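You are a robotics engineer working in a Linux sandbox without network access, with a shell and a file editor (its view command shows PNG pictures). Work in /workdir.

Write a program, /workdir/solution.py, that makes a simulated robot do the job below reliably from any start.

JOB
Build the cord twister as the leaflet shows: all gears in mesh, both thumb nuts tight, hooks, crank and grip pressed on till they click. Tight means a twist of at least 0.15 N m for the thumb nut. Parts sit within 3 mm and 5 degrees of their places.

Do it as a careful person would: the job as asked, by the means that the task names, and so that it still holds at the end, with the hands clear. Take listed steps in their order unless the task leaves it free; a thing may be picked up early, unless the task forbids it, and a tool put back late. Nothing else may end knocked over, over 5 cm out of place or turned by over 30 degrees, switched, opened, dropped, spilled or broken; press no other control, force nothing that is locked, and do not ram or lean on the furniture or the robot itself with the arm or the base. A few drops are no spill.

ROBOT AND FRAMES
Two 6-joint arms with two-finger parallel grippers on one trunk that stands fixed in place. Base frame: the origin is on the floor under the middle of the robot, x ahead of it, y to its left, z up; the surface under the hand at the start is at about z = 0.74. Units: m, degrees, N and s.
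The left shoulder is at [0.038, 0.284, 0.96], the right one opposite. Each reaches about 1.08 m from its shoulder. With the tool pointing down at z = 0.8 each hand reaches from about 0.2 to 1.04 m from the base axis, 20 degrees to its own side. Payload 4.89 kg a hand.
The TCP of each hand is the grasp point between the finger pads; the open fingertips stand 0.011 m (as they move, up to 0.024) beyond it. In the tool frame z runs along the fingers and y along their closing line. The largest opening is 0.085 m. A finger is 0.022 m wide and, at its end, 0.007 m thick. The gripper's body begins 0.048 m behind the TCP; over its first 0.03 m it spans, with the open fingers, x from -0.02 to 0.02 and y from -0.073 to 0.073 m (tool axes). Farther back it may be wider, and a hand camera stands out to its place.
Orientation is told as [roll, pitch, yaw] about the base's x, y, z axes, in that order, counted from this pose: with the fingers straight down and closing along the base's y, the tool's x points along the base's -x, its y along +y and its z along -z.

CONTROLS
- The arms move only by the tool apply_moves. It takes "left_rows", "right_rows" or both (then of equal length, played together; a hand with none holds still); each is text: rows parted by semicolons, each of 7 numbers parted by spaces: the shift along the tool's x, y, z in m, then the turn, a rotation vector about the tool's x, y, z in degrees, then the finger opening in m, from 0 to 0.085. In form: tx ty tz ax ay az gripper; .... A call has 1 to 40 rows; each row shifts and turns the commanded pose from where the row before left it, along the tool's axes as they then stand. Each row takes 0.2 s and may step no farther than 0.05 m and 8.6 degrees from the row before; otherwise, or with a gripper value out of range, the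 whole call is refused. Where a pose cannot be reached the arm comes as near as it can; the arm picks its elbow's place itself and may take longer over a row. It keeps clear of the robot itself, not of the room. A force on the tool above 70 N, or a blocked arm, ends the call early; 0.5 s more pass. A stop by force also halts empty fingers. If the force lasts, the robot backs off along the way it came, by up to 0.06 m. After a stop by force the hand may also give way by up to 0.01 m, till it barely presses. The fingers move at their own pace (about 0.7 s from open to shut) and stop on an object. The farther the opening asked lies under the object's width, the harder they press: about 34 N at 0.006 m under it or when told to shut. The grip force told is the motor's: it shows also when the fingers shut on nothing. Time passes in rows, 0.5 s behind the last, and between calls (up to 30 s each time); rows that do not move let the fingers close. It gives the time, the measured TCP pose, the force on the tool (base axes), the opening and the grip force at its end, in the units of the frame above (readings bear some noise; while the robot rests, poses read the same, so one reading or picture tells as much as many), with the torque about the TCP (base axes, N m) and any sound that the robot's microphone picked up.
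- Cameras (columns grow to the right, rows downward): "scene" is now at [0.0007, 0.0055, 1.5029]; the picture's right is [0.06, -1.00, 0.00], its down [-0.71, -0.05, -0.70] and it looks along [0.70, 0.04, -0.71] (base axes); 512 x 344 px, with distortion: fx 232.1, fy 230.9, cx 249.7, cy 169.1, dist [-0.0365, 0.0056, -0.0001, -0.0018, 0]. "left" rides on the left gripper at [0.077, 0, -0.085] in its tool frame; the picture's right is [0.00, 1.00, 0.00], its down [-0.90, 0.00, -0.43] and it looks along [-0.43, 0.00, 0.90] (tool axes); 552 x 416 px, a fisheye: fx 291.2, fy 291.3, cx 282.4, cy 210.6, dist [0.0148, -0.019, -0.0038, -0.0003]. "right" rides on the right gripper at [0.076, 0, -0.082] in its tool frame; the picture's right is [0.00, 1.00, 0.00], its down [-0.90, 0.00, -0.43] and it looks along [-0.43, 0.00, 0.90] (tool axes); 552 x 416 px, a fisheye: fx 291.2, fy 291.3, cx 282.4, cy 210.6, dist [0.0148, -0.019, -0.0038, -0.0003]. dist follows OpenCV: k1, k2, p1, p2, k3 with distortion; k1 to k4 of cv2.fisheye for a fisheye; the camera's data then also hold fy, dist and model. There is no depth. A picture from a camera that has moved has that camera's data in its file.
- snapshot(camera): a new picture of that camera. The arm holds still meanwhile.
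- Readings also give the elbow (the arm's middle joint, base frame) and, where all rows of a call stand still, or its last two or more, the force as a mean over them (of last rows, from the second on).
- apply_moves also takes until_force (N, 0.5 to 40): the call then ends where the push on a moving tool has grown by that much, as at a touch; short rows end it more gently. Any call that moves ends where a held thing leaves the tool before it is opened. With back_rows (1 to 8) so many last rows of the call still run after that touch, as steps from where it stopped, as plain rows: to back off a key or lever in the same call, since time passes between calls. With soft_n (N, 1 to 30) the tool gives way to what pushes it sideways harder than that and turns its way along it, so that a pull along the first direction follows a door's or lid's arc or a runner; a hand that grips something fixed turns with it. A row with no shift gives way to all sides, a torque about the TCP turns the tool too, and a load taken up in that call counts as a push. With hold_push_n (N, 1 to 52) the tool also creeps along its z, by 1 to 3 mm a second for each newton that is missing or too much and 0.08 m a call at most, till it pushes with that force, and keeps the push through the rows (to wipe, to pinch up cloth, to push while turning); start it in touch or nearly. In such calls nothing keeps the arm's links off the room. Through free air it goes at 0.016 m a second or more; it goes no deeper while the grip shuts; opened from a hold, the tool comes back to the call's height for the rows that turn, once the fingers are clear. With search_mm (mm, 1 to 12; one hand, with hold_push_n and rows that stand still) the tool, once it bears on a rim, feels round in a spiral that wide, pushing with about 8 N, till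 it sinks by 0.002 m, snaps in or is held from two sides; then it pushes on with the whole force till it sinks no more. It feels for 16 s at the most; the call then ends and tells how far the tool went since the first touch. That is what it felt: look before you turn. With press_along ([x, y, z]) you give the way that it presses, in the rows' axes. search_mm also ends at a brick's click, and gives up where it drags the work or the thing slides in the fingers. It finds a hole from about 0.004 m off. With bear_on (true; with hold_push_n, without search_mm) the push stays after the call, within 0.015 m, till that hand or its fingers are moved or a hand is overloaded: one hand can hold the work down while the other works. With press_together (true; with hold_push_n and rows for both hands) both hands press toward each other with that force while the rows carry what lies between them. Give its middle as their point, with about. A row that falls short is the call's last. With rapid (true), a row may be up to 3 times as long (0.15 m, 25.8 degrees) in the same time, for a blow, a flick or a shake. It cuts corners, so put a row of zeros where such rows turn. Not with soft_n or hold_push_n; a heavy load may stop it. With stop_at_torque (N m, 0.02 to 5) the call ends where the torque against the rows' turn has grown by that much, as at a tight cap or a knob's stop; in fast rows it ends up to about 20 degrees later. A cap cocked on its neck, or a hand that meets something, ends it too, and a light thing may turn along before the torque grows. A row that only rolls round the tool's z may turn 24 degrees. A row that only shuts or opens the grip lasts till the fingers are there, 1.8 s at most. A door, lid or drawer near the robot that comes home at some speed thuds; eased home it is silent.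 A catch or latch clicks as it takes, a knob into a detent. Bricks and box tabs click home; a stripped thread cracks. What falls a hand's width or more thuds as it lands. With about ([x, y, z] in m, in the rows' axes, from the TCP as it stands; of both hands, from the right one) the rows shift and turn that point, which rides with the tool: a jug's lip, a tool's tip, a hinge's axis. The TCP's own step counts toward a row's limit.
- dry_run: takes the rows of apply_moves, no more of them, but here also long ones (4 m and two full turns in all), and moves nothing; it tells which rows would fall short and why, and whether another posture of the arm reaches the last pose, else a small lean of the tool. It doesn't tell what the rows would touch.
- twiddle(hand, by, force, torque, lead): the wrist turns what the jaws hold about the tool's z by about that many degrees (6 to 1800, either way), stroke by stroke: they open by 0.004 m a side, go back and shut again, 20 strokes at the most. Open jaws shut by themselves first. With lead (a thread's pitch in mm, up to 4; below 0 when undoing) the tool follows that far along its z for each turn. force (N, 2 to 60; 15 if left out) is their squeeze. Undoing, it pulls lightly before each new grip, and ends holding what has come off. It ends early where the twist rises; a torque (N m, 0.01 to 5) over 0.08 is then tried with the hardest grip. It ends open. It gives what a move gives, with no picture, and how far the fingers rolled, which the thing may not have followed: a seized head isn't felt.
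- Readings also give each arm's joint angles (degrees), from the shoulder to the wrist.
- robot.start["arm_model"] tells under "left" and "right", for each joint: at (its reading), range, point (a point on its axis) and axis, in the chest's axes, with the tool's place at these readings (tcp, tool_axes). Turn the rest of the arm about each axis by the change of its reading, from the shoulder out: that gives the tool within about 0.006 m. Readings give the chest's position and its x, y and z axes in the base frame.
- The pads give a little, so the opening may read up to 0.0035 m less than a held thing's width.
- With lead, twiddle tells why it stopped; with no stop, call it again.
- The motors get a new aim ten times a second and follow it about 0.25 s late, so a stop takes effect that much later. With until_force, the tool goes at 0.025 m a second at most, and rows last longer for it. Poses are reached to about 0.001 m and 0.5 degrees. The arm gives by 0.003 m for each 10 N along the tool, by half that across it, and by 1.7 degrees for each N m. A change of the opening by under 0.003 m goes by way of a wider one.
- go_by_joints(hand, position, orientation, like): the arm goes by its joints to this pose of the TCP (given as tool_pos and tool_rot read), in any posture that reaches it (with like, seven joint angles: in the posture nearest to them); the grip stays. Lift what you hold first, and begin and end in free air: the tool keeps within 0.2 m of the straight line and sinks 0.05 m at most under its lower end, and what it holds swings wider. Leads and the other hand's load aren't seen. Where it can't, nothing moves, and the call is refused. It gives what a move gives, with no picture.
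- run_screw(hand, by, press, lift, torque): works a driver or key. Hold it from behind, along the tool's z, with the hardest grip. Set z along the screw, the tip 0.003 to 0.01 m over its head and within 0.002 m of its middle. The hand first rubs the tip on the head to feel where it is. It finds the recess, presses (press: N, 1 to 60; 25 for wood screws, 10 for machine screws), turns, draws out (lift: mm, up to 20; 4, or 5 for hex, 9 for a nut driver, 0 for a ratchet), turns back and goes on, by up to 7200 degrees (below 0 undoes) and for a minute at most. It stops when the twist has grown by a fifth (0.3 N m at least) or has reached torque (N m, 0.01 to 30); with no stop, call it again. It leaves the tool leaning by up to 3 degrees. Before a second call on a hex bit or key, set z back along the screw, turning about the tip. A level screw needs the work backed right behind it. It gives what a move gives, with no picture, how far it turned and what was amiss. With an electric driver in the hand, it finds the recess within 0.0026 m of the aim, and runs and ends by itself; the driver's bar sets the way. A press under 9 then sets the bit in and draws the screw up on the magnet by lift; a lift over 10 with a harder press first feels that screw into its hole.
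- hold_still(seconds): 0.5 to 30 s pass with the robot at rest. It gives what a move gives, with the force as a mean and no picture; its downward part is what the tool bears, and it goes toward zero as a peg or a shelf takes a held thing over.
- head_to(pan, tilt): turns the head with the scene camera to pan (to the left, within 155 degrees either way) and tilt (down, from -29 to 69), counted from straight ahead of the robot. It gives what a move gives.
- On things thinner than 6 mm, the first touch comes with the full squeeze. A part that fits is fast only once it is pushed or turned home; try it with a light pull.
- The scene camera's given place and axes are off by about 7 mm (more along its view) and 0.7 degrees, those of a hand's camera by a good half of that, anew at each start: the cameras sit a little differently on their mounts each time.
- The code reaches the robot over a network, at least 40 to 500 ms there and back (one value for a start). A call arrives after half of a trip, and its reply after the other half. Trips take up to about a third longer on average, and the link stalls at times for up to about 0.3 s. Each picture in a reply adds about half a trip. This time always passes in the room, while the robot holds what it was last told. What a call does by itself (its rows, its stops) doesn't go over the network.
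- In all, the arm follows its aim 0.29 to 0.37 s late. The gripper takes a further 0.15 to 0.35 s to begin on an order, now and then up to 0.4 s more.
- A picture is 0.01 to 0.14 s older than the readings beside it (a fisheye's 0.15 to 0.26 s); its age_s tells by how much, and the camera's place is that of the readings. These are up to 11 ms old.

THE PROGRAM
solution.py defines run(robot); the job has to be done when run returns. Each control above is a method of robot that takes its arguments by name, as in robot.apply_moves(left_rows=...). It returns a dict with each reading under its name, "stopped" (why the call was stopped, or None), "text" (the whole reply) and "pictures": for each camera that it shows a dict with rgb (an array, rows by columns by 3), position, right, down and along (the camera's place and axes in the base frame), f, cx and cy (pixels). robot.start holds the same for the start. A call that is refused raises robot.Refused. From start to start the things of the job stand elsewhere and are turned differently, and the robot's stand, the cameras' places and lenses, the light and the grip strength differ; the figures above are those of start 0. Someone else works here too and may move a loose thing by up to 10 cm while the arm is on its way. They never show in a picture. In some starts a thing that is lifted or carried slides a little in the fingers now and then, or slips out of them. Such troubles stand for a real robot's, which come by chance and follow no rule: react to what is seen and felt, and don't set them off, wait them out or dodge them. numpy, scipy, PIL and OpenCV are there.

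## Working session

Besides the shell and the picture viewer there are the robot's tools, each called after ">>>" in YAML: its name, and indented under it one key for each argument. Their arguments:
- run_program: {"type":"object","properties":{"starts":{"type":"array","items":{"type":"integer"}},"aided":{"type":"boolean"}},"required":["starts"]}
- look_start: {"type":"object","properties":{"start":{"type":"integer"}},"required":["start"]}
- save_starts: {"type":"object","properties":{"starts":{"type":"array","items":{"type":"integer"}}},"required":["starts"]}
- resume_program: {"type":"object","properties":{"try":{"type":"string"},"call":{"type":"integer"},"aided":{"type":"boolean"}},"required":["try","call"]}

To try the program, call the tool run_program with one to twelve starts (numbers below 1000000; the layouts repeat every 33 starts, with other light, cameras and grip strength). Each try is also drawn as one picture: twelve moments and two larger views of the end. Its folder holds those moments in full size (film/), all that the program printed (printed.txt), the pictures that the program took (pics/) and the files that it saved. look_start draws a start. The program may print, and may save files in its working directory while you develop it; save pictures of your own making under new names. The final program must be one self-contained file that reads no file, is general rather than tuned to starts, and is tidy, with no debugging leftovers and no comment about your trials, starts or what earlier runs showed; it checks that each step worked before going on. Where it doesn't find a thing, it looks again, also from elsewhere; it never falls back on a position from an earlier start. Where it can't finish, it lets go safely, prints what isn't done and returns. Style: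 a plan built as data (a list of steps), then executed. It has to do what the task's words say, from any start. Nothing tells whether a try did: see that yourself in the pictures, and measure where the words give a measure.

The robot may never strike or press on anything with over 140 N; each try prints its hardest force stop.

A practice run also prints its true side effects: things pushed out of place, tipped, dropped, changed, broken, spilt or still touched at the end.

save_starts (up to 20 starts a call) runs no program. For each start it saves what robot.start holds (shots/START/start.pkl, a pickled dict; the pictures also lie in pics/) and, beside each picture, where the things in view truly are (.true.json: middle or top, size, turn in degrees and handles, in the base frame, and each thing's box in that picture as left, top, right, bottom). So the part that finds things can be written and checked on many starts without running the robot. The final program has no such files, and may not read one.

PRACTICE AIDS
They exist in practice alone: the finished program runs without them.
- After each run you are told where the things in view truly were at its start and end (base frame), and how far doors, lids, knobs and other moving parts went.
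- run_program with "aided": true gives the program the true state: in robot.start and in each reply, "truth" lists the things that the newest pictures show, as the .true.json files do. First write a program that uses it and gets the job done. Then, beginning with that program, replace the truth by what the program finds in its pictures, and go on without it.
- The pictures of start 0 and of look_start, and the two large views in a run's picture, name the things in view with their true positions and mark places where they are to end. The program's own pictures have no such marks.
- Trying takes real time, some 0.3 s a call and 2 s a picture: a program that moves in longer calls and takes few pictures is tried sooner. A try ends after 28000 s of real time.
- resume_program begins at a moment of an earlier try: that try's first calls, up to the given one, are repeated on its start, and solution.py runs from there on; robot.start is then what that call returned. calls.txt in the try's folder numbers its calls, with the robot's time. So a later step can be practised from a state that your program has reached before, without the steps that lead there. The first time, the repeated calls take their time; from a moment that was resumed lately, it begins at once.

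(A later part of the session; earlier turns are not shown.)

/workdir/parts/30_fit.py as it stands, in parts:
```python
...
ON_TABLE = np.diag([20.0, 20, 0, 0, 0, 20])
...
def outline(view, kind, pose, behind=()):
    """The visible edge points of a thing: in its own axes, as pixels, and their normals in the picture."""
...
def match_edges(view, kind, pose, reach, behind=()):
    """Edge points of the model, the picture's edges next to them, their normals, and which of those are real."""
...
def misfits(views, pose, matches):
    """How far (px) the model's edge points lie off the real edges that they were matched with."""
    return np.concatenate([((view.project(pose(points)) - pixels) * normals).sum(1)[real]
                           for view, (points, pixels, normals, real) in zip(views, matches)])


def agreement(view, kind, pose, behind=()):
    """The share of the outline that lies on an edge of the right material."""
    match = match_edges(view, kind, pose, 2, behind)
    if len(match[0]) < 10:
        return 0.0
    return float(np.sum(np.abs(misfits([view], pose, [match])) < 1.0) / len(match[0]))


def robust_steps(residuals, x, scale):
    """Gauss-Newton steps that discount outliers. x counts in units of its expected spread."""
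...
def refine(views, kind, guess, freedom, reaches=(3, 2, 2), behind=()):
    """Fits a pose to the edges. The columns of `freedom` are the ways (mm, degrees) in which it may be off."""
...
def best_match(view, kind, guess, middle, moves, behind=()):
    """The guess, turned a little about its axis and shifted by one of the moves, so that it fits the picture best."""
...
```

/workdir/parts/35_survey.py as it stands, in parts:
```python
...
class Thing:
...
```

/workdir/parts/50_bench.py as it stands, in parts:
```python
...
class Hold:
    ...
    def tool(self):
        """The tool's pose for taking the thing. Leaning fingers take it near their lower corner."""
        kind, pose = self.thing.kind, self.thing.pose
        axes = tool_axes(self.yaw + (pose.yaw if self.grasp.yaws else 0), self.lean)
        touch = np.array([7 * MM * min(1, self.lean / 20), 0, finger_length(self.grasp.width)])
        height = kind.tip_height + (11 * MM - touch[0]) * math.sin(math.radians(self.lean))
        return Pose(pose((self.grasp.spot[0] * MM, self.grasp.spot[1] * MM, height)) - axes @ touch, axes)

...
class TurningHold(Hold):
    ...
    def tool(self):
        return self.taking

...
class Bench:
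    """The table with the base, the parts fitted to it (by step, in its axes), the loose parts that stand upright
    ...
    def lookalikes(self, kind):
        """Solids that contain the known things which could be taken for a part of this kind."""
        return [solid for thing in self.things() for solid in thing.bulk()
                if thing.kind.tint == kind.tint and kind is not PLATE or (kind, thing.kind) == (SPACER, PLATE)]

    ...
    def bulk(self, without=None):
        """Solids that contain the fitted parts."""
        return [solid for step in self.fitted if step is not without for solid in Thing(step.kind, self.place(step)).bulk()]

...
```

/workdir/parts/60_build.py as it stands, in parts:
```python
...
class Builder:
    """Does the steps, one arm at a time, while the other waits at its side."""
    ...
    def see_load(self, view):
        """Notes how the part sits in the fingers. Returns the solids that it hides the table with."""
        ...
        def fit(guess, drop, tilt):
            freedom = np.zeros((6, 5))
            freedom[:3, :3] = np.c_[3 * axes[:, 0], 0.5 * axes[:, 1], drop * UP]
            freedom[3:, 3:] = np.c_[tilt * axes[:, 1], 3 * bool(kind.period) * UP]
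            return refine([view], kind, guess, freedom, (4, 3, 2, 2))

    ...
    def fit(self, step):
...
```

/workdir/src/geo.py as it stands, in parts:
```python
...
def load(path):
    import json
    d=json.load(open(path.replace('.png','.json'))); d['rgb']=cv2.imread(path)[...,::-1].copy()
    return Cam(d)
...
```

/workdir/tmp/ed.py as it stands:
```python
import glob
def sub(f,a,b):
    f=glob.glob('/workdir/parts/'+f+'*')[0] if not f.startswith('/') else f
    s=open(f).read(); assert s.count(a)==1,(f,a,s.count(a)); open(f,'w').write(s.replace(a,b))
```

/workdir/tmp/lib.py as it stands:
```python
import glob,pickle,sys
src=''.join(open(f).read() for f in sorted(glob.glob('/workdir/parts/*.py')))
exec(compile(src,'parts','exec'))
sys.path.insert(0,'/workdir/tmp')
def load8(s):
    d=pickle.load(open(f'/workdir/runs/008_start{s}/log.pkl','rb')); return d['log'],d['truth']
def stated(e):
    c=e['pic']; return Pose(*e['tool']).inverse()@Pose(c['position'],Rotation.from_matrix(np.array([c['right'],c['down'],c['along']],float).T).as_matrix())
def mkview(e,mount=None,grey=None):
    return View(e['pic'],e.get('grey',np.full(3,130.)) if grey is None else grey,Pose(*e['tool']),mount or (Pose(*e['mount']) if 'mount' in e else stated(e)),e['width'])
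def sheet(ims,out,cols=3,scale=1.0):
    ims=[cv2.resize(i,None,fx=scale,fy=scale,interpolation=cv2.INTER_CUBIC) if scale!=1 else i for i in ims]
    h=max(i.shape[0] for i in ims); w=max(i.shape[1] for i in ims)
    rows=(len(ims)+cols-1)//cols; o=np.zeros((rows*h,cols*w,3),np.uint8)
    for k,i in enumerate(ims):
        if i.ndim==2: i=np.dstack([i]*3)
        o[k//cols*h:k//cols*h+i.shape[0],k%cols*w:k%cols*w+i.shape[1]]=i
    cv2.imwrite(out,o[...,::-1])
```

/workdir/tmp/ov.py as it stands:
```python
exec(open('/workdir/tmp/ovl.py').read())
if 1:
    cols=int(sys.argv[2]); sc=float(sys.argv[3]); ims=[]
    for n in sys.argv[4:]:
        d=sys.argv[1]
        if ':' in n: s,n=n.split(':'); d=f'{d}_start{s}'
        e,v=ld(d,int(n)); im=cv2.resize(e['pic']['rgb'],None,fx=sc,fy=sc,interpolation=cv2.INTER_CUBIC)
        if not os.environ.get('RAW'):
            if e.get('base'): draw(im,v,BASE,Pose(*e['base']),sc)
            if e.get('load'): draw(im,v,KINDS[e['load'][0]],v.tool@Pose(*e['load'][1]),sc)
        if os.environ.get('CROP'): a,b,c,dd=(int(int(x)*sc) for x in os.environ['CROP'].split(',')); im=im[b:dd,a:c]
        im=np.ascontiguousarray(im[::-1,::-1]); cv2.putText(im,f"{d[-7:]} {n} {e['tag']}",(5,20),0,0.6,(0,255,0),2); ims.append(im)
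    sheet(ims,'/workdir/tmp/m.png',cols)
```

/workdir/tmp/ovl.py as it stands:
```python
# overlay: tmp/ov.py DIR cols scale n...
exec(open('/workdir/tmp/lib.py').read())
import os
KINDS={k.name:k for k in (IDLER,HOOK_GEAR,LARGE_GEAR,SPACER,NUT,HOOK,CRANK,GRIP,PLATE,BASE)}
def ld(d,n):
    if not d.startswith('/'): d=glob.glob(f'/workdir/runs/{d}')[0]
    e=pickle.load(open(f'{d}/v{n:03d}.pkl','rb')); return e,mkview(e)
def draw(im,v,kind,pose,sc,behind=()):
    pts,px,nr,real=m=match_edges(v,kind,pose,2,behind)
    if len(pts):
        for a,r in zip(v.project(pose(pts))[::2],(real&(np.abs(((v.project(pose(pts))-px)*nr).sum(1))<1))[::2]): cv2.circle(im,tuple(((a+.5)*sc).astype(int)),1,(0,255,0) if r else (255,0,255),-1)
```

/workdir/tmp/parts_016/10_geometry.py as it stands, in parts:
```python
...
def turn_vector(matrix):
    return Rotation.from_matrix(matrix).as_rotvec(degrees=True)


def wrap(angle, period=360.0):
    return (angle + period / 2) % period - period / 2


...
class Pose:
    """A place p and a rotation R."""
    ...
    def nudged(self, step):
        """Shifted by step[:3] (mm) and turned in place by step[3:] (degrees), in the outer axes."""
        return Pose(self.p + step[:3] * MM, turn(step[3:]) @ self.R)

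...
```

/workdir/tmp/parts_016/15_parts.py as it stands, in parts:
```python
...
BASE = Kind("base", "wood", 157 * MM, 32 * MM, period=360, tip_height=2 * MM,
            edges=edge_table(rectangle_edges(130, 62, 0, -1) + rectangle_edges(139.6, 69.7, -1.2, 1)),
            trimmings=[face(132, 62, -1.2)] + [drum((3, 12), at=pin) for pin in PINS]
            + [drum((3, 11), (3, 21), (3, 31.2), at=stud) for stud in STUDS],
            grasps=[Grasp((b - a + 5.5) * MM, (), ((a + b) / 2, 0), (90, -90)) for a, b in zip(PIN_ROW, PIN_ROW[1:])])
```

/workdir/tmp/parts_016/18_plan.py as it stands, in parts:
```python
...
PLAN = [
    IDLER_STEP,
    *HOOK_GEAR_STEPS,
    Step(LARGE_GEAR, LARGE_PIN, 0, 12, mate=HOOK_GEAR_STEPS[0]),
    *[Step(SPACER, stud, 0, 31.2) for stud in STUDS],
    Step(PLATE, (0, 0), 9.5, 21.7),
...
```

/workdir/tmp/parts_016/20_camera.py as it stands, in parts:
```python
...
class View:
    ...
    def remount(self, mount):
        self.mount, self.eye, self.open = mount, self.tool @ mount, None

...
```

View /workdir/tmp/m.png

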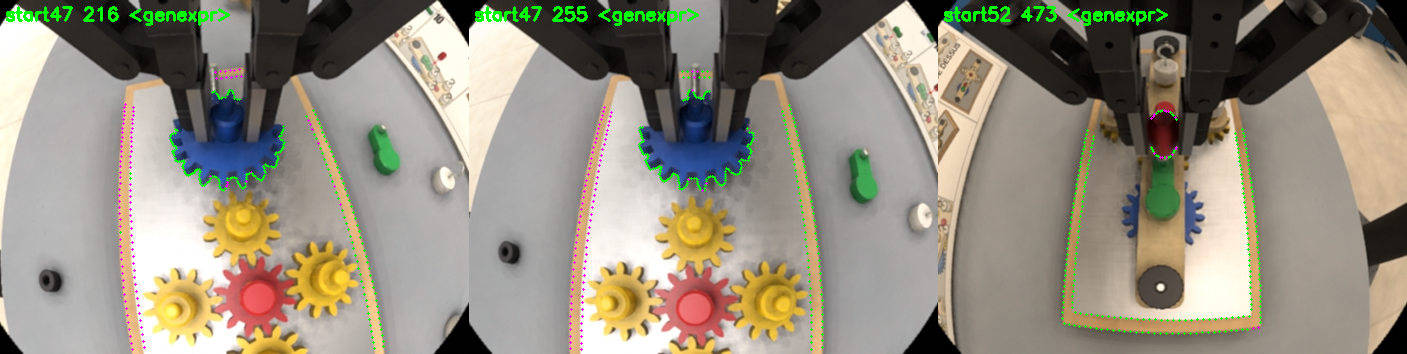

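```bash
cd /workdir/runs; grep -h "cal " 016*/log.txt 017*/log.txt | cut -c10-90 | paste - - ; grep "take\|see_base" 017_start47/log.txt | awk '/take/{printf "\n%s %s: ",$1,$4} /see_base/{printf "%s ",$NF}' | head -30; cd ../tmp; python3 ov.py 017_start47 5 0.5 $(ls ../runs/017_start47/v0[2-4]*.pkl | sed 's/.*v0//;s/.pkl//' | sed -n '2,11p')
```

```text
 cal [ 75.5   2.3 -80.8] [777.9 -49.9 761.8] 90.0 q 0.99	 cal [ 73.5   3.3 -80.7] [778.  -49.9 761.8] 89.8 q 0.99
 cal [ 75.1   2.4 -85.5] [768.7 -46.3 761.8] 5.6 q 0.99	 cal [ 73.8   2.3 -85.8] [768.8 -46.4 761.8] 5.6 q 0.98
 cal [ 73.9   0.7 -76.3] [847.  -89.1 761.8] 25.7 q 0.98	 cal [ 79.9   2.4 -90.6] [847.1 -89.  761.8] 25.7 q 0.85
 cal [ 77.6   3.  -88.8] [ 830.9 -107.2  761.8] 173.4 q 0.97	 cal [ 71.5   0.3 -78.5] [ 830.9 -107.   761.8] 173.6 q 0.99
 cal [ 78.9   0.4 -93.2] [ 832.6 -176.4  761.8] 173.2 q 0.98	 cal [ 71.3   3.8 -81.4] [ 832.5 -176.1  761.8] 173.6 q 0.99
 cal [ 79.3  -3.  -77.7] [ 827.2 -170.3  761.8] 162.1 q 0.99	 cal [ 74.2  -1.4 -83.6] [ 827.  -170.3  761.8] 162.1 q 0.99
 cal [ 79.3   1.3 -85.3] [ 876.2 -115.7  761.8] 100.1 q 0.98	 cal [ 76.3  -1.4 -86.3] [ 876.  -115.6  761.8] 100.1 q 0.99
 cal [ 79.7   0.5 -85.8] [712.9 -38.  761.8] 78.7 q 0.98	 cal [ 73.5   1.6 -85.8] [713.  -38.  761.8] 79.0 q 0.99
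 cal [ 76.4  -1.1 -82.4] [843.9 -59.  761.8] 83.6 q 0.99	 cal [ 77.    0.1 -90.7] [844.1 -59.  761.8] 83.7 q 0.99
 cal [ 76.4  -3.3 -80.2] [ 834.9 -155.2  761.8] 92.0 q 0.99	 cal [ 75.7   2.2 -79.1] [ 834.8 -155.   761.8] 91.7 q 0.99
 cal [ 76.6  -2.4 -78. ] [827.2 -89.  761.8] 94.6 q 0.96	 cal [ 81.7   1.9 -91. ] [827.2 -88.7 761.8] 95.2 q 0.99
 cal [ 76.2  -1.6 -89.2] [ 777.3 -189.1  761.8] 98.9 q 0.99	 cal [ 79.9  -2.2 -81.9] [ 777.5 -188.9  761.8] 99.0 q 0.99
 cal [ 80.   -1.1 -94. ] [887.2  59.6 761.8] 174.1 q 0.97	 cal [ 76.5   1.7 -82.4] [887.2  59.7 761.8] 173.9 q 0.99
 cal [ 77.4   2.2 -87.9] [777.9  -0.1 761.8] 89.9 q 0.99	 cal [ 80.3  -5.5 -87.7] [777.9   0.  761.8] 90.2 q 0.99
 cal [ 74.8  -0.4 -76.1] [782.1 -75.1 761.8] 87.0 q 0.98	 cal [ 76.8   0.  -89.9] [782.  -74.7 761.8] 87.3 q 0.99
 cal [ 81.1  -4.8 -93.2] [804.9 -54.8 761.8] 87.4 q 0.99	 cal [ 75.2  -3.2 -81.4] [805.  -54.8 761.8] 87.6 q 0.99
 cal [ 79.5  -0.8 -85.7] [811.4  -1.5 761.8] 163.8 q 0.99	 cal [ 76.5   0.8 -79.8] [811.4  -1.6 761.8] 163.4 q 0.99
 cal [ 73.6  -0.1 -81.9] [ 822.2 -126.5  761.8] 114.1 q 0.99	 cal [ 78.7  -1.8 -89.6] [ 822.2 -126.5  761.8] 113.8 q 0.99
 cal [ 81.5   2.  -93.6] [834.5  82.8 761.8] 89.8 q 0.99	 cal [ 72.4  -1.8 -77.8] [834.5  82.8 761.8] 90.1 q 0.99
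 cal [ 73.9  -1.3 -81.6] [783.3 -53.7 761.8] 89.4 q 0.99	 cal [ 75.3  -1.5 -89.9] [783.4 -53.5 761.8] 89.9 q 0.98
 cal [ 79.7  -1.9 -85.8] [ 831.  -106.9  761.8] 173.5 q 0.97	 cal [ 76.7   1.7 -88. ] [ 831.2 -106.9  761.8] 173.4 q 0.99
 cal [ 75.4  -4.6 -77. ] [ 832.7 -176.   761.8] 173.3 q 0.98	 cal [ 75.   -0.3 -76.7] [ 832.6 -176.1  761.8] 173.6 q 0.97

46 right: 0.99 0.98 0.99 
63 right: 
95 left: 0.75 0.66 0.72 
113 left: 
124 right: 1.00 0.98 0.99 
143 left: 
156 right: 0.99 0.99 0.99 
175 right: 
186 right: 0.99 0.99 0.99 
203 left: 0.66 0.59 
242 left: 0.65 0.51 
303 left: 0.65 0.61 0.74 
322 left: 0.87 0.80 0.80 
339 right: 0.99 0.98 0.98 
358 left: 0.92 0.67 0.86 
377 right: 1.00 1.00 1.00 1.00 1.00 
404 right: 0.99 0.97 0.99 1.00 1.00 
429 right: 1.00 1.00 1.00 
446 right: 1.00 1.00 1.00 
463 right: 1.00 1.00 1.00 
480 right: 
491 right: 1.00 1.00 1.00 
508 right: 
519 right: 1.00 1.00 1.00 
536 right: 1.00 1.00 1.00 
```

View /workdir/tmp/m.png

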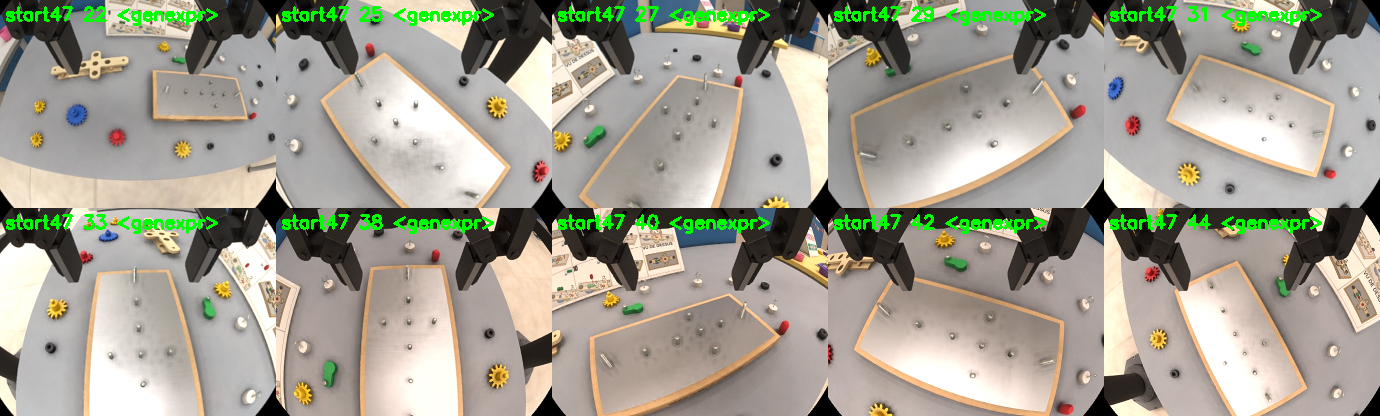

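```bash
cd /workdir/tmp; cat > cb.py <<'E'
exec(open('/workdir/tmp/ovl.py').read())
np.set_printoptions(precision=2,suppress=True,linewidth=200)
d='017_start47'; ims=[]
for n in (213,216,255):
    e,v=ld(d,n); b=Pose(*e['base']); hid=Thing(KINDS[e['load'][0]],v.tool@Pose(*e['load'][1])).bulk()+[s for k,p in e['fitted'].items() for s in Thing(PLAN[k].kind,b@Pose(*p)).bulk()]
    for fr in (np.diag([3,3,0,0,0,2.]),np.diag([3,3,3,0,0,2.]),np.diag([3,3,3,2,2,2.])):
        p,q=refine([v],BASE,b,fr,(6,4,3,2),hid); print(n,(p.p-b.p)*1000,turn_vector(p.R@b.R.T),q)
    p,q=refine([v],BASE,b,np.diag([3,3,0,0,0,2.]),(6,4,3,2),hid)
    im=cv2.resize(e['pic']['rgb'],None,fx=1.6,fy=1.6,interpolation=cv2.INTER_CUBIC); draw(im,v,BASE,p,1.6,hid); ims.append(im[::-1,::-1][80:,150:750])
    print(v.tool.p,turn_vector(v.tool.R@Pose(*e['aim']).R.T),(v.tool.p-e['aim'][0])*1000, (stated(e).p-v.mount.p)*1000, turn_vector(stated(e).R@v.mount.R.T),e['pic'].get('age_s'))
sheet(ims[1:],'m.png',2)
E
python3 cb.py
```

```text
213 [0.24 0.04 0.  ] [ 0.    0.   -0.13] 0.662870159453303
213 [0.57 0.35 1.44] [ 0.   0.  -0.2] 0.9954337899543378
213 [0.62 0.25 1.76] [ 0.31  0.05 -0.22] 0.9977116704805492
[ 0.77 -0.1   0.84] [ 0.15 -0.24 -0.17] [-0.1  -0.24  0.5 ] [ 3.13  0.93 -8.5 ] [ 0.05  0.66 -0.27] 0.205
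216 [-0.38  2.09  0.  ] [0.  0.  0.3] 0.5916666666666667
216 [-0.42  0.75  1.29] [ 0.   0.  -0.1] 0.988795518207283
216 [-0.23  0.21  1.29] [ 0.26  0.36 -0.12] 0.988795518207283
[ 0.78 -0.02  0.82] [-0.07 -0.19  0.1 ] [-0.38  0.26  0.33] [ 2.52  0.89 -8.69] [ 0.03  0.62 -0.35] 0.207
255 [-0.13 -0.37  0.  ] [ 0.    0.   -0.03] 0.5085714285714286
255 [-0.69 -2.11  1.5 ] [0.   0.   0.26] 0.9683908045977011
255 [-0.57 -2.89  1.38] [0.34 0.31 0.2 ] 0.9826086956521739
[ 0.79 -0.02  0.82] [0.04 0.1  0.13] [-0.25 -0.35 -0.27] [ 2.75  1.08 -8.42] [ 0.12  0.67 -0.32] 0.202
```

View /workdir/tmp/m.png

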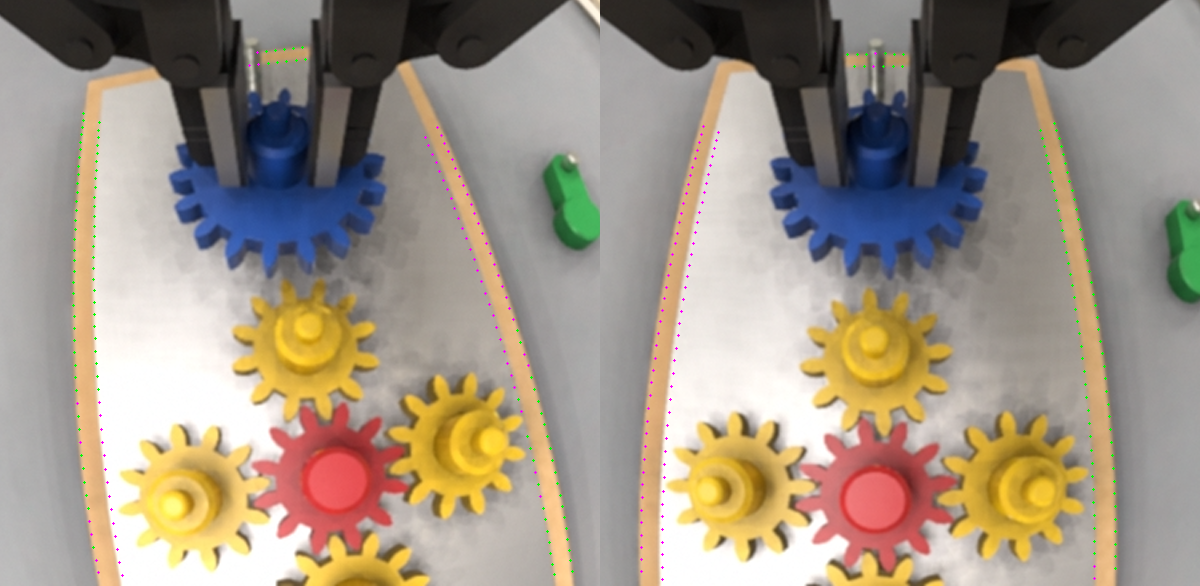

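```bash
cd /workdir/tmp; cat > cf.py <<'E'
exec(open('/workdir/tmp/ovl.py').read())
np.set_printoptions(precision=1,suppress=True,linewidth=200)
def calib(views,base,sf,extra=False):
    stated=views[0].mount; f0=views[0].focus.copy(); c0=views[0].centre.copy(); d0=views[0].dist.copy()
    spread=np.array([5.0,5,8,.6,.6,.6]); freedom=np.diag([20.,20,.3,0,0,10]); x=np.zeros(16)
    def apply(y):
        m=stated.nudged(y[:6]*spread)
        for v in views:
            v.remount(m); v.focus=f0*(1+sf*y[12]); v.centre=c0+extra*2*y[13:15]; v.dist=d0+extra*np.array([.01*y[15],0,0,0])
        return base.nudged(freedom@y[6:12])
    for reach in (16,12,8,5,3,2,2):
        pose=apply(x); ms=[match_edges(v,BASE,pose,reach) for v in views]
        x=robust_steps(lambda y:misfits(views,apply(y),ms),x,.25*reach)
    pose=apply(x); ms=[match_edges(v,BASE,pose,2) for v in views]
    return views[0],pose,x,np.median(np.abs(misfits(views,pose,ms)))
for dd in [x for a in sys.argv[1:] for x in sorted(glob.glob('/workdir/runs/'+a))]:
    es=[pickle.load(open(f,'rb')) for f in sorted(glob.glob(dd+'/v*.pkl'))]
    base=Pose(*next(e['base'] for e in es if e['base']))
    for hand in ('left','right'):
        cal=[e for e in es if e['hand']==hand and not e['base'] and e['tool'][0][2]<.95][-5:]
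        close=[e for e in es if e['hand']==hand and e['load'] and e['tool'][0][2]<.86][:8]
        o=''
        for sf,extra in ((0,0),(.01,0),(.01,1)):
            v0,pose,x,r=calib([mkview(e,stated(e)) for e in cal],base,sf,extra)
            dz=[]; ih=[]
            for e in close:
                v=mkview(e,v0.mount); v.focus,v.centre,v.dist=v0.focus,v0.centre,v0.dist; b=Pose(*e['base']); k=KINDS[e['load'][0]]
                hid=Thing(k,v.tool@Pose(*e['load'][1])).bulk()+[s for k_,p in e['fitted'].items() for s in Thing(PLAN[k_].kind,b@Pose(*p)).bulk()]
                p,q=refine([v],BASE,b,np.diag([3,3,3,0,0,2.]),(6,4,3,2),hid); dz.append((p.p[2]-b.p[2])*1000)
            o+=' | m%s f %+.2f%% bz %+.1f r %.2f dz %+.1f'%((v0.mount.p-stated(cal[0]).p)*1000,100*sf*x[12],(pose.p[2]-base.p[2])*1000,r,np.median(dz) if dz else 0)
        print(dd[-2:],hand[0],o,x[13:]*(2,2,10),flush=True)
E
export OMP_NUM_THREADS=1; python3 cf.py '017_start4*' > a.txt & python3 cf.py '016_start3[3-7]' > b.txt; wait; cat a.txt b.txt
```

```text
45 l  | m[ 3.7 -1.5 -9.1] f +0.00% bz +0.0 r 0.17 dz +0.2 | m[ 4.  -1.4 -9.9] f +0.35% bz -0.1 r 0.17 dz +0.3 | m[ 4.3 -1.3 -9.6] f +0.44% bz -0.1 r 0.16 dz +0.2 [ 0.9 -1.  -2.3]
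45 r  | m[-0.5  2.1  2.7] f +0.00% bz +0.6 r 0.20 dz +0.7 | m[-0.5  2.2  2.6] f +0.02% bz +0.6 r 0.20 dz +0.7 | m[0.2 2.  2.4] f +0.41% bz +0.6 r 0.18 dz +0.6 [-0.9 -1.2 -3.8]
46 l  | m[ 1.5  1.8 -3.3] f +0.00% bz -0.3 r 0.17 dz -0.3 | m[ 1.6  1.8 -3.5] f +0.10% bz -0.4 r 0.17 dz -0.3 | m[ 1.5  1.9 -3.6] f +0.13% bz -0.4 r 0.17 dz -0.3 [0.3 0.6 0.4]
46 r  | m[ 3.1 -5.2 -3. ] f +0.00% bz -0.2 r 0.19 dz -0.1 | m[ 3.3 -5.2 -3.5] f +0.27% bz -0.3 r 0.19 dz -0.1 | m[ 3.3 -5.3 -3.6] f +0.22% bz -0.2 r 0.19 dz -0.0 [-0.7 -0.1  1.4]
47 l  | m[-0.8 -0.4  9. ] f +0.00% bz +1.2 r 0.25 dz +1.4 | m[-0.5 -0.3  8.4] f +0.29% bz +1.2 r 0.25 dz +1.6 | m[ 0.2 -0.1  8.8] f +0.50% bz +1.1 r 0.22 dz +1.3 [ 2.9 -3.1 -5.7]
47 r  | m[-0.6  0.4 -5. ] f +0.00% bz +0.0 r 0.22 dz +0.0 | m[-0.3  0.3 -5.8] f +0.36% bz +0.0 r 0.21 dz +0.1 | m[-0.1  0.5 -5.4] f +0.31% bz +0.0 r 0.21 dz +0.1 [ 2.1 -1.6 -1.6]
48 l  | m[ 4.3 -4.1 -8.5] f +0.00% bz +0.0 r 0.21 dz +0.1 | m[ 4.3 -4.1 -8.5] f -0.02% bz +0.0 r 0.21 dz +0.0 | m[ 4.3 -4.  -8.5] f -0.09% bz +0.1 r 0.21 dz +0.0 [ 0.6 -0.3  1.9]
48 r  | m[-1.9 -3.7  3.5] f +0.00% bz -0.8 r 0.22 dz -0.6 | m[-2.  -3.7  3.7] f -0.09% bz -0.8 r 0.22 dz -0.7 | m[-1.9 -4.   3.8] f -0.18% bz -0.8 r 0.22 dz -0.6 [-2.2 -0.8  1.8]
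49 l  | m[ 2.1 -0.1 -0.8] f +0.00% bz -0.5 r 0.18 dz -0.2 | m[ 2.4 -0.1 -1.3] f +0.28% bz -0.5 r 0.17 dz -0.2 | m[ 2.6 -0.  -1.2] f +0.34% bz -0.6 r 0.18 dz -0.3 [ 0.7 -0.3 -1.5]
49 r  | m[0.  0.4 5. ] f +0.00% bz +0.5 r 0.21 dz +0.4 | m[0.  0.4 5.1] f -0.02% bz +0.5 r 0.21 dz +0.4 | m[0.1 0.4 5.2] f -0.08% bz +0.5 r 0.20 dz +0.4 [ 0.2 -1.1  0.5]
33 l  | m[-2.   1.5  4.3] f +0.00% bz +0.2 r 0.18 dz +0.5 | m[-1.8  1.6  4. ] f +0.15% bz +0.1 r 0.18 dz +0.5 | m[-1.9  1.6  3.9] f +0.13% bz +0.1 r 0.18 dz +0.4 [0.6 0.4 1.3]
33 r  | m[-2.3  3.4  4.2] f +0.00% bz -0.1 r 0.18 dz +0.0 | m[-2.2  3.3  3.8] f +0.15% bz -0.1 r 0.18 dz +0.0 | m[-2.1  3.3  4. ] f +0.12% bz -0.1 r 0.18 dz +0.0 [-0.2 -0.7 -0.1]
34 l  | m[-2.   1.3 -0.6] f +0.00% bz +0.4 r 0.21 dz +0.6 | m[-1.9  1.3 -0.9] f +0.18% bz +0.3 r 0.21 dz +0.6 | m[-1.9  1.3 -0.8] f +0.11% bz +0.3 r 0.21 dz +0.6 [ 0.8 -0.3  0.8]
34 r  | m[-2.6  3.  -0.9] f +0.00% bz +0.1 r 0.22 dz +0.1 | m[-2.4  3.  -1.1] f +0.12% bz +0.0 r 0.22 dz +0.1 | m[-1.9  3.1 -0.5] f +0.08% bz -0.0 r 0.20 dz -0.1 [ 0.7 -3.5 -1.1]
35 l  | m[-3.2  1.3  8.2] f +0.00% bz +0.6 r 0.19 dz +0.7 | m[-3.1  1.5  7.6] f +0.28% bz +0.6 r 0.19 dz +0.7 | m[-3.   1.6  7.5] f +0.43% bz +0.6 r 0.19 dz +0.7 [ 2.1  0.3 -2.4]
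35 r  | m[ 3.2  2.9 -4.3] f +0.00% bz +0.3 r 0.24 dz +0.5 | m[ 3.9  2.8 -5.5] f +0.64% bz +0.1 r 0.22 dz +0.5 | m[ 4.1  2.8 -5.2] f +0.63% bz +0.1 r 0.22 dz +0.5 [ 0.2 -1.5 -0.9]
36 l  | m[ 0.   3.7 -4.1] f +0.00% bz +0.5 r 0.20 dz +0.3 | m[ 0.1  3.8 -4.3] f +0.11% bz +0.5 r 0.20 dz +0.4 | m[ 0.3  3.8 -4.3] f +0.22% bz +0.5 r 0.20 dz +0.3 [ 0.2 -0.5 -1.8]
36 r  | m[-5.3 -0.4  6.3] f +0.00% bz +0.2 r 0.18 dz +0.1 | m[-5.3 -0.4  6.3] f -0.00% bz +0.2 r 0.18 dz +0.1 | m[-4.9 -0.4  6.5] f +0.06% bz +0.1 r 0.18 dz +0.0 [ 0.1 -1.5 -1.4]
37 l  | m[ 1.7 -0.1 -8.4] f +0.00% bz +0.1 r 0.20 dz +0.0 | m[ 1.9 -0.  -9.5] f +0.46% bz -0.0 r 0.19 dz +0.0 | m[ 2.  -0.  -9.4] f +0.49% bz -0.0 r 0.19 dz +0.0 [-0.2 -0.1 -0.4]
37 r  | m[-5.2  4.   3.4] f +0.00% bz -0.3 r 0.19 dz -0.3 | m[-4.9  4.   2.8] f +0.29% bz -0.4 r 0.18 dz -0.2 | m[-4.6  4.2  2.9] f +0.51% bz -0.6 r 0.18 dz -0.4 [ 0.9 -0.4 -3.5]
```

```bash
cd /workdir/tmp; sed -i 's/def calib(views,base,sf,extra=False):/def calib(views,base,sf,extra=False,zf=.3):/; s/np.diag(\[20.,20,.3,0,0,10\])/np.diag([20.,20,zf,0,0,10])/; s/for sf,extra in ((0,0),(.01,0),(.01,1)):/for sf,extra,zf in ((0,0,.3),(0,0,0)):/; s/base,sf,extra)$/base,sf,extra,zf)/' cf.py; export OMP_NUM_THREADS=1; python3 cf.py '017_start*' > a.txt & python3 cf.py '016_start*' > b.txt; wait; cat a.txt b.txt | sed 's/f +0.00% //g; s/\[0. 0. 0.\]//'
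```

```text
45 l  | m[ 3.7 -1.5 -9.1] bz +0.0 r 0.17 dz +0.2 | m[ 3.7 -1.5 -9.1] bz +0.0 r 0.17 dz +0.2 
45 r  | m[-0.5  2.1  2.7] bz +0.6 r 0.20 dz +0.7 | m[-0.5  2.3  3.3] bz +0.0 r 0.21 dz +0.1 
46 l  | m[ 1.5  1.8 -3.3] bz -0.3 r 0.17 dz -0.3 | m[ 1.5  1.9 -3.7] bz +0.0 r 0.17 dz +0.1 
46 r  | m[ 3.1 -5.2 -3. ] bz -0.2 r 0.19 dz -0.1 | m[ 3.1 -5.1 -3.2] bz +0.0 r 0.19 dz +0.1 
47 l  | m[-0.8 -0.4  9. ] bz +1.2 r 0.25 dz +1.4 | m[-0.8 -0.7 10.1] bz +0.0 r 0.25 dz +0.2 
47 r  | m[-0.6  0.4 -5. ] bz +0.0 r 0.22 dz +0.0 | m[-0.6  0.4 -4.9] bz +0.0 r 0.22 dz -0.0 
48 l  | m[ 4.3 -4.1 -8.5] bz +0.0 r 0.21 dz +0.1 | m[ 4.3 -4.1 -8.5] bz +0.0 r 0.21 dz +0.0 
48 r  | m[-1.9 -3.7  3.5] bz -0.8 r 0.22 dz -0.6 | m[-2.1 -3.5  2.7] bz +0.0 r 0.23 dz +0.1 
49 l  | m[ 2.1 -0.1 -0.8] bz -0.5 r 0.18 dz -0.2 | m[ 1.9 -0.1 -1.3] bz +0.0 r 0.19 dz +0.3 
49 r  | m[0.  0.4 5. ] bz +0.5 r 0.21 dz +0.4 | m[0.1 0.4 5.5] bz +0.0 r 0.21 dz -0.1 
50 l  | m[-3.2  0.5  2.9] bz -0.2 r 0.20 dz -0.1 | m[-3.2  0.4  2.7] bz +0.0 r 0.20 dz +0.0 
50 r  | m[ 1.7 -2.3 -4.8] bz +0.0 r 0.18 dz +0.1 | m[ 1.7 -2.3 -4.8] bz +0.0 r 0.18 dz +0.1 
51 l  | m[  4.3   2.1 -10.3] bz -0.1 r 0.18 dz -0.0 | m[  4.3   2.1 -10.4] bz +0.0 r 0.17 dz +0.1 
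51 r  | m[-3.8 -2.2  7.2] bz +0.0 r 0.22 dz +0.1 | m[-3.8 -2.2  7.2] bz +0.0 r 0.22 dz +0.1 
52 l  | m[-3.8 -1.   3.1] bz -0.2 r 0.20 dz -0.1 | m[-3.8 -1.   2.9] bz +0.0 r 0.20 dz +0.1 
52 r  | m[-1.3 -2.2 -5.3] bz -0.1 r 0.19 dz -0.1 | m[-1.3 -2.2 -5.3] bz +0.0 r 0.18 dz -0.0 
69 l  | m[ 3.6 -1.7 -1.2] bz +0.1 r 0.19 dz +0.0 | m[ 3.7 -1.7 -1.1] bz +0.0 r 0.19 dz +0.0 
69 r  | m[-1.   2.  -3.1] bz -0.5 r 0.20 dz -0.3 | m[-1.2  1.9 -3.7] bz +0.0 r 0.20 dz +0.3 
70 l  | m[-2.5 -4.7  7.9] bz +0.3 r 0.22 dz +0.0 | m[-2.5 -4.6  8.2] bz +0.0 r 0.23 dz +0.0 
70 r  | m[-1.4 -0.9  8.3] bz -0.5 r 0.18 dz -0.5 | m[-1.5 -1.   7.7] bz +0.0 r 0.20 dz +0.1 
33 l  | m[-2.   1.5  4.3] bz +0.2 r 0.18 dz +0.5 | m[-2.   1.5  4.5] bz +0.0 r 0.18 dz +0.3 
33 r  | m[-2.3  3.4  4.2] bz -0.1 r 0.18 dz +0.0 | m[-2.4  3.4  4.1] bz +0.0 r 0.18 dz +0.1 
34 l  | m[-2.   1.3 -0.6] bz +0.4 r 0.21 dz +0.6 | m[-1.9  1.2 -0.1] bz +0.0 r 0.21 dz +0.2 
34 r  | m[-2.6  3.  -0.9] bz +0.1 r 0.22 dz +0.1 | m[-2.5  3.  -0.8] bz +0.0 r 0.22 dz +0.0 
35 l  | m[-3.2  1.3  8.2] bz +0.6 r 0.19 dz +0.7 | m[-3.1  1.2  8.8] bz +0.0 r 0.21 dz +0.1 
35 r  | m[ 3.2  2.9 -4.3] bz +0.3 r 0.24 dz +0.5 | m[ 3.3  2.8 -4. ] bz +0.0 r 0.23 dz +0.2 
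36 l  | m[ 0.   3.7 -4.1] bz +0.5 r 0.20 dz +0.3 | m[ 0.   3.7 -3.6] bz +0.0 r 0.21 dz -0.2 
36 r  | m[-5.3 -0.4  6.3] bz +0.2 r 0.18 dz +0.1 | m[-5.2 -0.4  6.5] bz +0.0 r 0.18 dz -0.1 
37 l  | m[ 1.7 -0.1 -8.4] bz +0.1 r 0.20 dz +0.0 | m[ 1.7 -0.1 -8.3] bz +0.0 r 0.20 dz +0.0 
37 r  | m[-5.2  4.   3.4] bz -0.3 r 0.19 dz -0.3 | m[-5.3  3.9  3.1] bz +0.0 r 0.19 dz +0.0 
38 l  | m[ 2.9 -3.6  6.9] bz +0.1 r 0.21 dz +0.0 | m[ 2.9 -3.6  7. ] bz +0.0 r 0.21 dz +0.0 
38 r  | m[-2.7 -0.8  1.3] bz +0.2 r 0.23 dz +0.3 | m[-2.6 -0.8  1.6] bz +0.0 r 0.23 dz +0.0 
39 l  | m[ 1.3  1.7 -0.6] bz -0.2 r 0.21 dz +0.0 | m[ 1.3  1.7 -0.8] bz +0.0 r 0.21 dz +0.0 
39 r  | m[-0.1 -1.7 -1.3] bz -0.5 r 0.17 dz -0.4 | m[-0.2 -1.6 -1.8] bz +0.0 r 0.18 dz +0.1 
40 l  | m[ 3.5 -0.2 -1.2] bz +0.2 r 0.18 dz +0.2 | m[ 3.5 -0.2 -1. ] bz +0.0 r 0.18 dz +0.1 
40 r  | m[-3.5  2.1 -1.1] bz -0.1 r 0.20 dz -0.1 | m[-3.5  2.1 -1.2] bz +0.0 r 0.20 dz -0.1 
41 l  | m[-0.7 -0.3  3.2] bz -0.3 r 0.18 dz -0.4 | m[-0.7 -0.3  2.9] bz +0.0 r 0.19 dz -0.1 
41 r  | m[-0.4 -0.3 -6. ] bz +0.3 r 0.20 dz +0.4 | m[-0.3 -0.4 -5.7] bz +0.0 r 0.20 dz +0.1 
42 l  | m[-0.2 -4.1  4.5] bz -0.3 r 0.21 dz +0.0 | m[-0.2 -4.1  4.3] bz +0.0 r 0.20 dz +0.0 
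42 r  | m[-0.9  2.9  5.8] bz -0.2 r 0.19 dz -0.0 | m[-0.9  3.   5.6] bz +0.0 r 0.19 dz +0.1 
43 l  | m[ 0.4 -2.1  6.7] bz -0.2 r 0.23 dz -0.3 | m[ 0.4 -2.1  6.4] bz +0.0 r 0.23 dz -0.0 
43 r  | m[ 4.3  1.7 -6.2] bz -0.1 r 0.20 dz -0.0 | m[ 4.3  1.8 -6.3] bz +0.0 r 0.20 dz +0.1 
44 l  | m[-1.3 -1.5 -4.4] bz +0.1 r 0.20 dz +0.0 | m[-1.3 -1.5 -4.4] bz +0.0 r 0.20 dz +0.0 
44 r  | m[ 3.3 -2.3  2.7] bz -0.3 r 0.19 dz -0.2 | m[ 3.2 -2.3  2.4] bz +0.0 r 0.19 dz +0.1 
```

```bash
cd /workdir/tmp; python3 - <<'E'
from ed import sub
sub('30','''    freedom = np.diag([20.0, 20, 0.3, 0, 0, 10])
''','')
sub('30','return base.nudged(freedom @ y[6:])','return base.nudged(ON_TABLE @ y[6:])')
sub('30','return views[0].mount, Pose((*pose.p[:2], base.p[2]), pose.R), min(agreement(v, BASE, pose) for v in views)','return views[0].mount, pose, min(agreement(view, BASE, pose) for view in views)')
sub('60','''        axes, expected = view.tool.R, view.tool @ hold.as_taken
''','''        axes, expected, behind = view.tool.R, view.tool @ hold.as_taken, self.bench.lookalikes(kind)
''')
sub('60','return refine([view], kind, guess, freedom, (4, 3, 2, 2))','return refine([view], kind, guess, freedom, (4, 3, 2, 2), behind)')
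sub('60','''            slid, slid_quality = max((fit(best_match(view, kind, guess, middle, slides), 2.0, 5.0) for guess in guesses),
                                     key=lambda option: option[1] - 0.004 * option[0].tilt)
''','''            fits = [fit(best_match(view, kind, guess, middle, slides, behind), 2.0, 5.0) for guess in guesses]
            slid, slid_quality = max(fits, key=lambda option: option[1] - 0.004 * option[0].tilt)
''')
E
cat > sl.py <<'E'
# replay see_load on saved pictures
exec(open('/workdir/tmp/ovl.py').read())
import types
np.set_printoptions(precision=1,suppress=True,linewidth=200)
_r=refine; calls=[]
def refine(*a,**k):
    r=_r(*a,**k); calls.append(r); return r
for d in [x for a in sys.argv[1:] for x in sorted(glob.glob('/workdir/runs/'+a))]:
    L=open(d+'/log.txt').readlines()
    for f in sorted(glob.glob(d+'/v*.pkl')):
        n=int(f[-7:-4]); log=[l for l in L if l.split()[:1]==[str(n)] and 'inhand' in l]
        if not log: continue
        e,v=ld(d.split('/')[-1],n); kind=KINDS[e['load'][0]]
        B=Bench([]); B.base=Thing(BASE,Pose(*e['base'])); B.fitted={PLAN[k]:Pose(*p) for k,p in e['fitted'].items()}; B.loose=[Thing(KINDS[k],Pose(*p)) for k,p in e['loose']]
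        hold=types.SimpleNamespace(thing=Thing(kind,Pose()),as_taken=Pose(*e['load'][1]),in_hand=Pose(*e['load'][1]))
        b=types.SimpleNamespace(load=hold,bench=B); calls.clear()
        Builder.see_load(b,v); ex=v.tool@hold.as_taken; p=v.tool@hold.in_hand
        which=[k for k,c in enumerate(calls) if np.allclose(c[0].p,p.p) and np.allclose(c[0].R,p.R)]
        print(d[-11:],n,'%-11s'%kind.name,'old',log[0].split()[-1],'n',len(outline(v,kind,ex,B.lookalikes(kind))[0]),which,' | '.join('%s y %.0f t %.0f q %.2f'%((c[0].p-ex.p)@v.tool.R*1000,wrap(c[0].yaw-ex.yaw),c[0].tilt,c[1]) for c in calls[:2]))
E
export OMP_NUM_THREADS=1; python3 sl.py '017*' '013_start[136]' > a.txt & python3 sl.py '016*' > b.txt; wait; cat a.txt b.txt > sl.txt; wc -l sl.txt; grep "|" sl.txt | grep -v "plate\|crank  " | cut -c5-150; python3 - <<'E'
import collections,numpy as np,re
D=collections.defaultdict(list)
for l in open('/workdir/tmp/sl.txt'):
    m=re.match(r'\S+ \d+ (.*?) +old (\S+) n (\d+) .*? q (\S+)',l); D[m[1]].append([float(x) for x in m.groups()[1:]])
for k,v in D.items(): print(k,len(v),np.percentile(v,[0,10,50],axis=0).T.round(2).tolist())
E
```

```text
842 sl.txt
start45 451 cord hook   old 0.61 n 72 [0] [-0.1  0.1 -0. ] y -0 t 0 q 0.61 | [ 1.5  0.3 -1.8] y -0 t 1 q 0.67
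start51 469 crank grip  old 0.87 n 29 [0] [ 0.2 -0.2 -0. ] y -0 t 0 q 0.69 | [-0.4 -0.2 -0.4] y 0 t 2 q 0.79
_start6 229 large gear  old 0.64 n 286 [1] [1.2 0.1 0. ] y 2 t 0 q 0.64 | [-0.4  0.3  3.2] y 2 t 0 q 0.98
_start6 232 large gear  old 0.51 n 286 [1] [1.1 0.1 0. ] y 2 t 0 q 0.51 | [-0.6  0.3  3.5] y 2 t 0 q 0.94
start34 305 cord hook   old 0.64 n 71 [0] [0.1 0.2 0. ] y -0 t 0 q 0.64 | [-0.1  0.2  0.3] y -0 t 1 q 0.65
start34 373 crank grip  old 0.87 n 32 [0] [-0.3  0.2 -0. ] y 0 t 0 q 0.70 | [-0.7  0.2 -0.7] y -0 t 3 q 0.88
start36 208 hook gear   old 0.58 n 181 [1] [1.8 0.2 0. ] y 2 t 0 q 0.58 | [-0.4  0.2  4.3] y 2 t 0 q 0.98
start36 211 hook gear   old 0.63 n 181 [1] [1.9 0.2 0. ] y 2 t 1 q 0.63 | [-0.3  0.2  4. ] y 2 t 0 q 0.95
start36 258 large gear  old 0.67 n 302 [1] [1.7 0.3 0. ] y 1 t 0 q 0.67 | [-0.   0.7  3.6] y 2 t 0 q 0.91
start36 261 large gear  old 0.48 n 301 [1] [1.5 0.3 0. ] y 1 t 0 q 0.48 | [-0.4  0.6  4. ] y 2 t 1 q 0.90
start36 477 cord hook   old 0.71 n 61 [0] [0.3 0.3 0. ] y 0 t 0 q 0.65 | [0.2 0.3 0.6] y 0 t 2 q 0.67
start37 349 cord hook   old 0.70 n 74 [0] [-0.3  0.3  0. ] y -0 t 0 q 0.70 | [-0.5  0.3 -0.1] y -0 t 2 q 0.77
start40 408 crank grip  old 0.90 n 30 [0] [-0.1  0.2 -0. ] y 0 t 0 q 0.69 | [ 0.   0.1 -0.4] y 0 t 1 q 0.69
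start42 54 idler gear  old 0.48 n 178 [1] [ 2.3 -0.1  0. ] y -2 t 0 q 0.48 | [-0.6 -0.1  5. ] y -2 t 1 q 0.95
start42 57 idler gear  old 0.47 n 178 [1] [2.2 0.2 0. ] y -1 t 0 q 0.47 | [-0.6 -0.1  5. ] y -2 t 0 q 0.97
idler gear 50 [[0.47, 0.91, 0.95], [153.0, 157.0, 167.0], [0.47, 0.91, 0.95]]
hook gear 200 [[0.45, 0.9, 0.96], [63.0, 154.0, 168.0], [0.58, 0.93, 0.96]]
large gear 54 [[0.48, 0.9, 0.96], [261.0, 270.3, 285.0], [0.48, 0.9, 0.96]]
spacer 100 [[0.86, 0.92, 1.0], [46.0, 48.9, 52.0], [0.86, 0.92, 1.0]]
cross plate 48 [[0.56, 0.63, 0.74], [205.0, 218.0, 227.0], [0.56, 0.63, 0.74]]
thumb nut 96 [[0.74, 0.82, 0.94], [75.0, 79.0, 89.0], [0.7, 0.81, 0.94]]
cord hook 192 [[0.18, 0.73, 0.84], [44.0, 58.3, 70.0], [0.61, 0.77, 0.85]]
crank 52 [[0.3, 0.61, 0.84], [99.0, 116.0, 127.5], [0.3, 0.61, 0.84]]
crank grip 50 [[0.58, 0.65, 0.82], [26.0, 28.0, 32.5], [0.69, 0.72, 0.84]]
```

```bash
cd /workdir; ls; ls parts tmp | head -100; wc -l parts/*.py; cat tmp/mk.sh
```

```text
__pycache__
parts
pics
runs
shots
solution.py
src
start0
tmp
parts:
00_head.py
10_geometry.py
15_parts.py
17_gripper.py
18_plan.py
20_camera.py
30_fit.py
35_survey.py
37_fallen.py
40_arm.py
50_bench.py
60_build.py

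tmp:
a.txt
a1.py
a10.py
a2.py
a3.py
a4.py
a5.py
a6.py
a7.py
a8.py
a9.py
b.txt
b1.py
c1.py
c2.py
cal1.py
cal8.pkl
cb.py
cf.py
ci.py
d1.py
d2.py
d20.txt
d21.txt
d3.py
d4.py
d5.py
dev.py
dev2.py
dims.py
ds.py
e0.py
e1.py
e2.py
e3.py
e4.py
e5.py
ed.py
exp_drop.py
fits0.pkl
fits1.pkl
fl.py
fl2.py
fl3.py
hk.py
hk2.py
lay.py
leaflet.png
lib.py
lp.py
lp0.txt
lp1.txt
m.png
m0.txt
m1.txt
m2.png
m3.txt
m6.txt
mk.sh
mock.py
mont.py
n0.txt
n1.txt
neg.py
neg2.py
neg3.py
o0.txt
o1.txt
ov.py
ovl.py
parts_013
parts_014b
parts_016
s1.py
sab.py
show.py
sl.py
sl.txt
sv.py
th.py
tt.py
x1.py
x2.py
x3.py
x4.py
   13 parts/00_head.py
   80 parts/10_geometry.py
  146 parts/15_parts.py
   35 parts/17_gripper.py
   33 parts/18_plan.py
  150 parts/20_camera.py
  135 parts/30_fit.py
  160 parts/35_survey.py
   92 parts/37_fallen.py
  148 parts/40_arm.py
  359 parts/50_bench.py
  462 parts/60_build.py
 1813 total
#!/bin/bash
cd /workdir; if [ "$1" = final ]; then cat parts/*.py > solution.py; elif [ "$1" = sab ]; then cat parts/*.py tmp/dev2.py tmp/sab.py > solution.py; else cat parts/*.py tmp/dev2.py > solution.py; fi; python3 -m py_compile solution.py && wc -l solution.py
```

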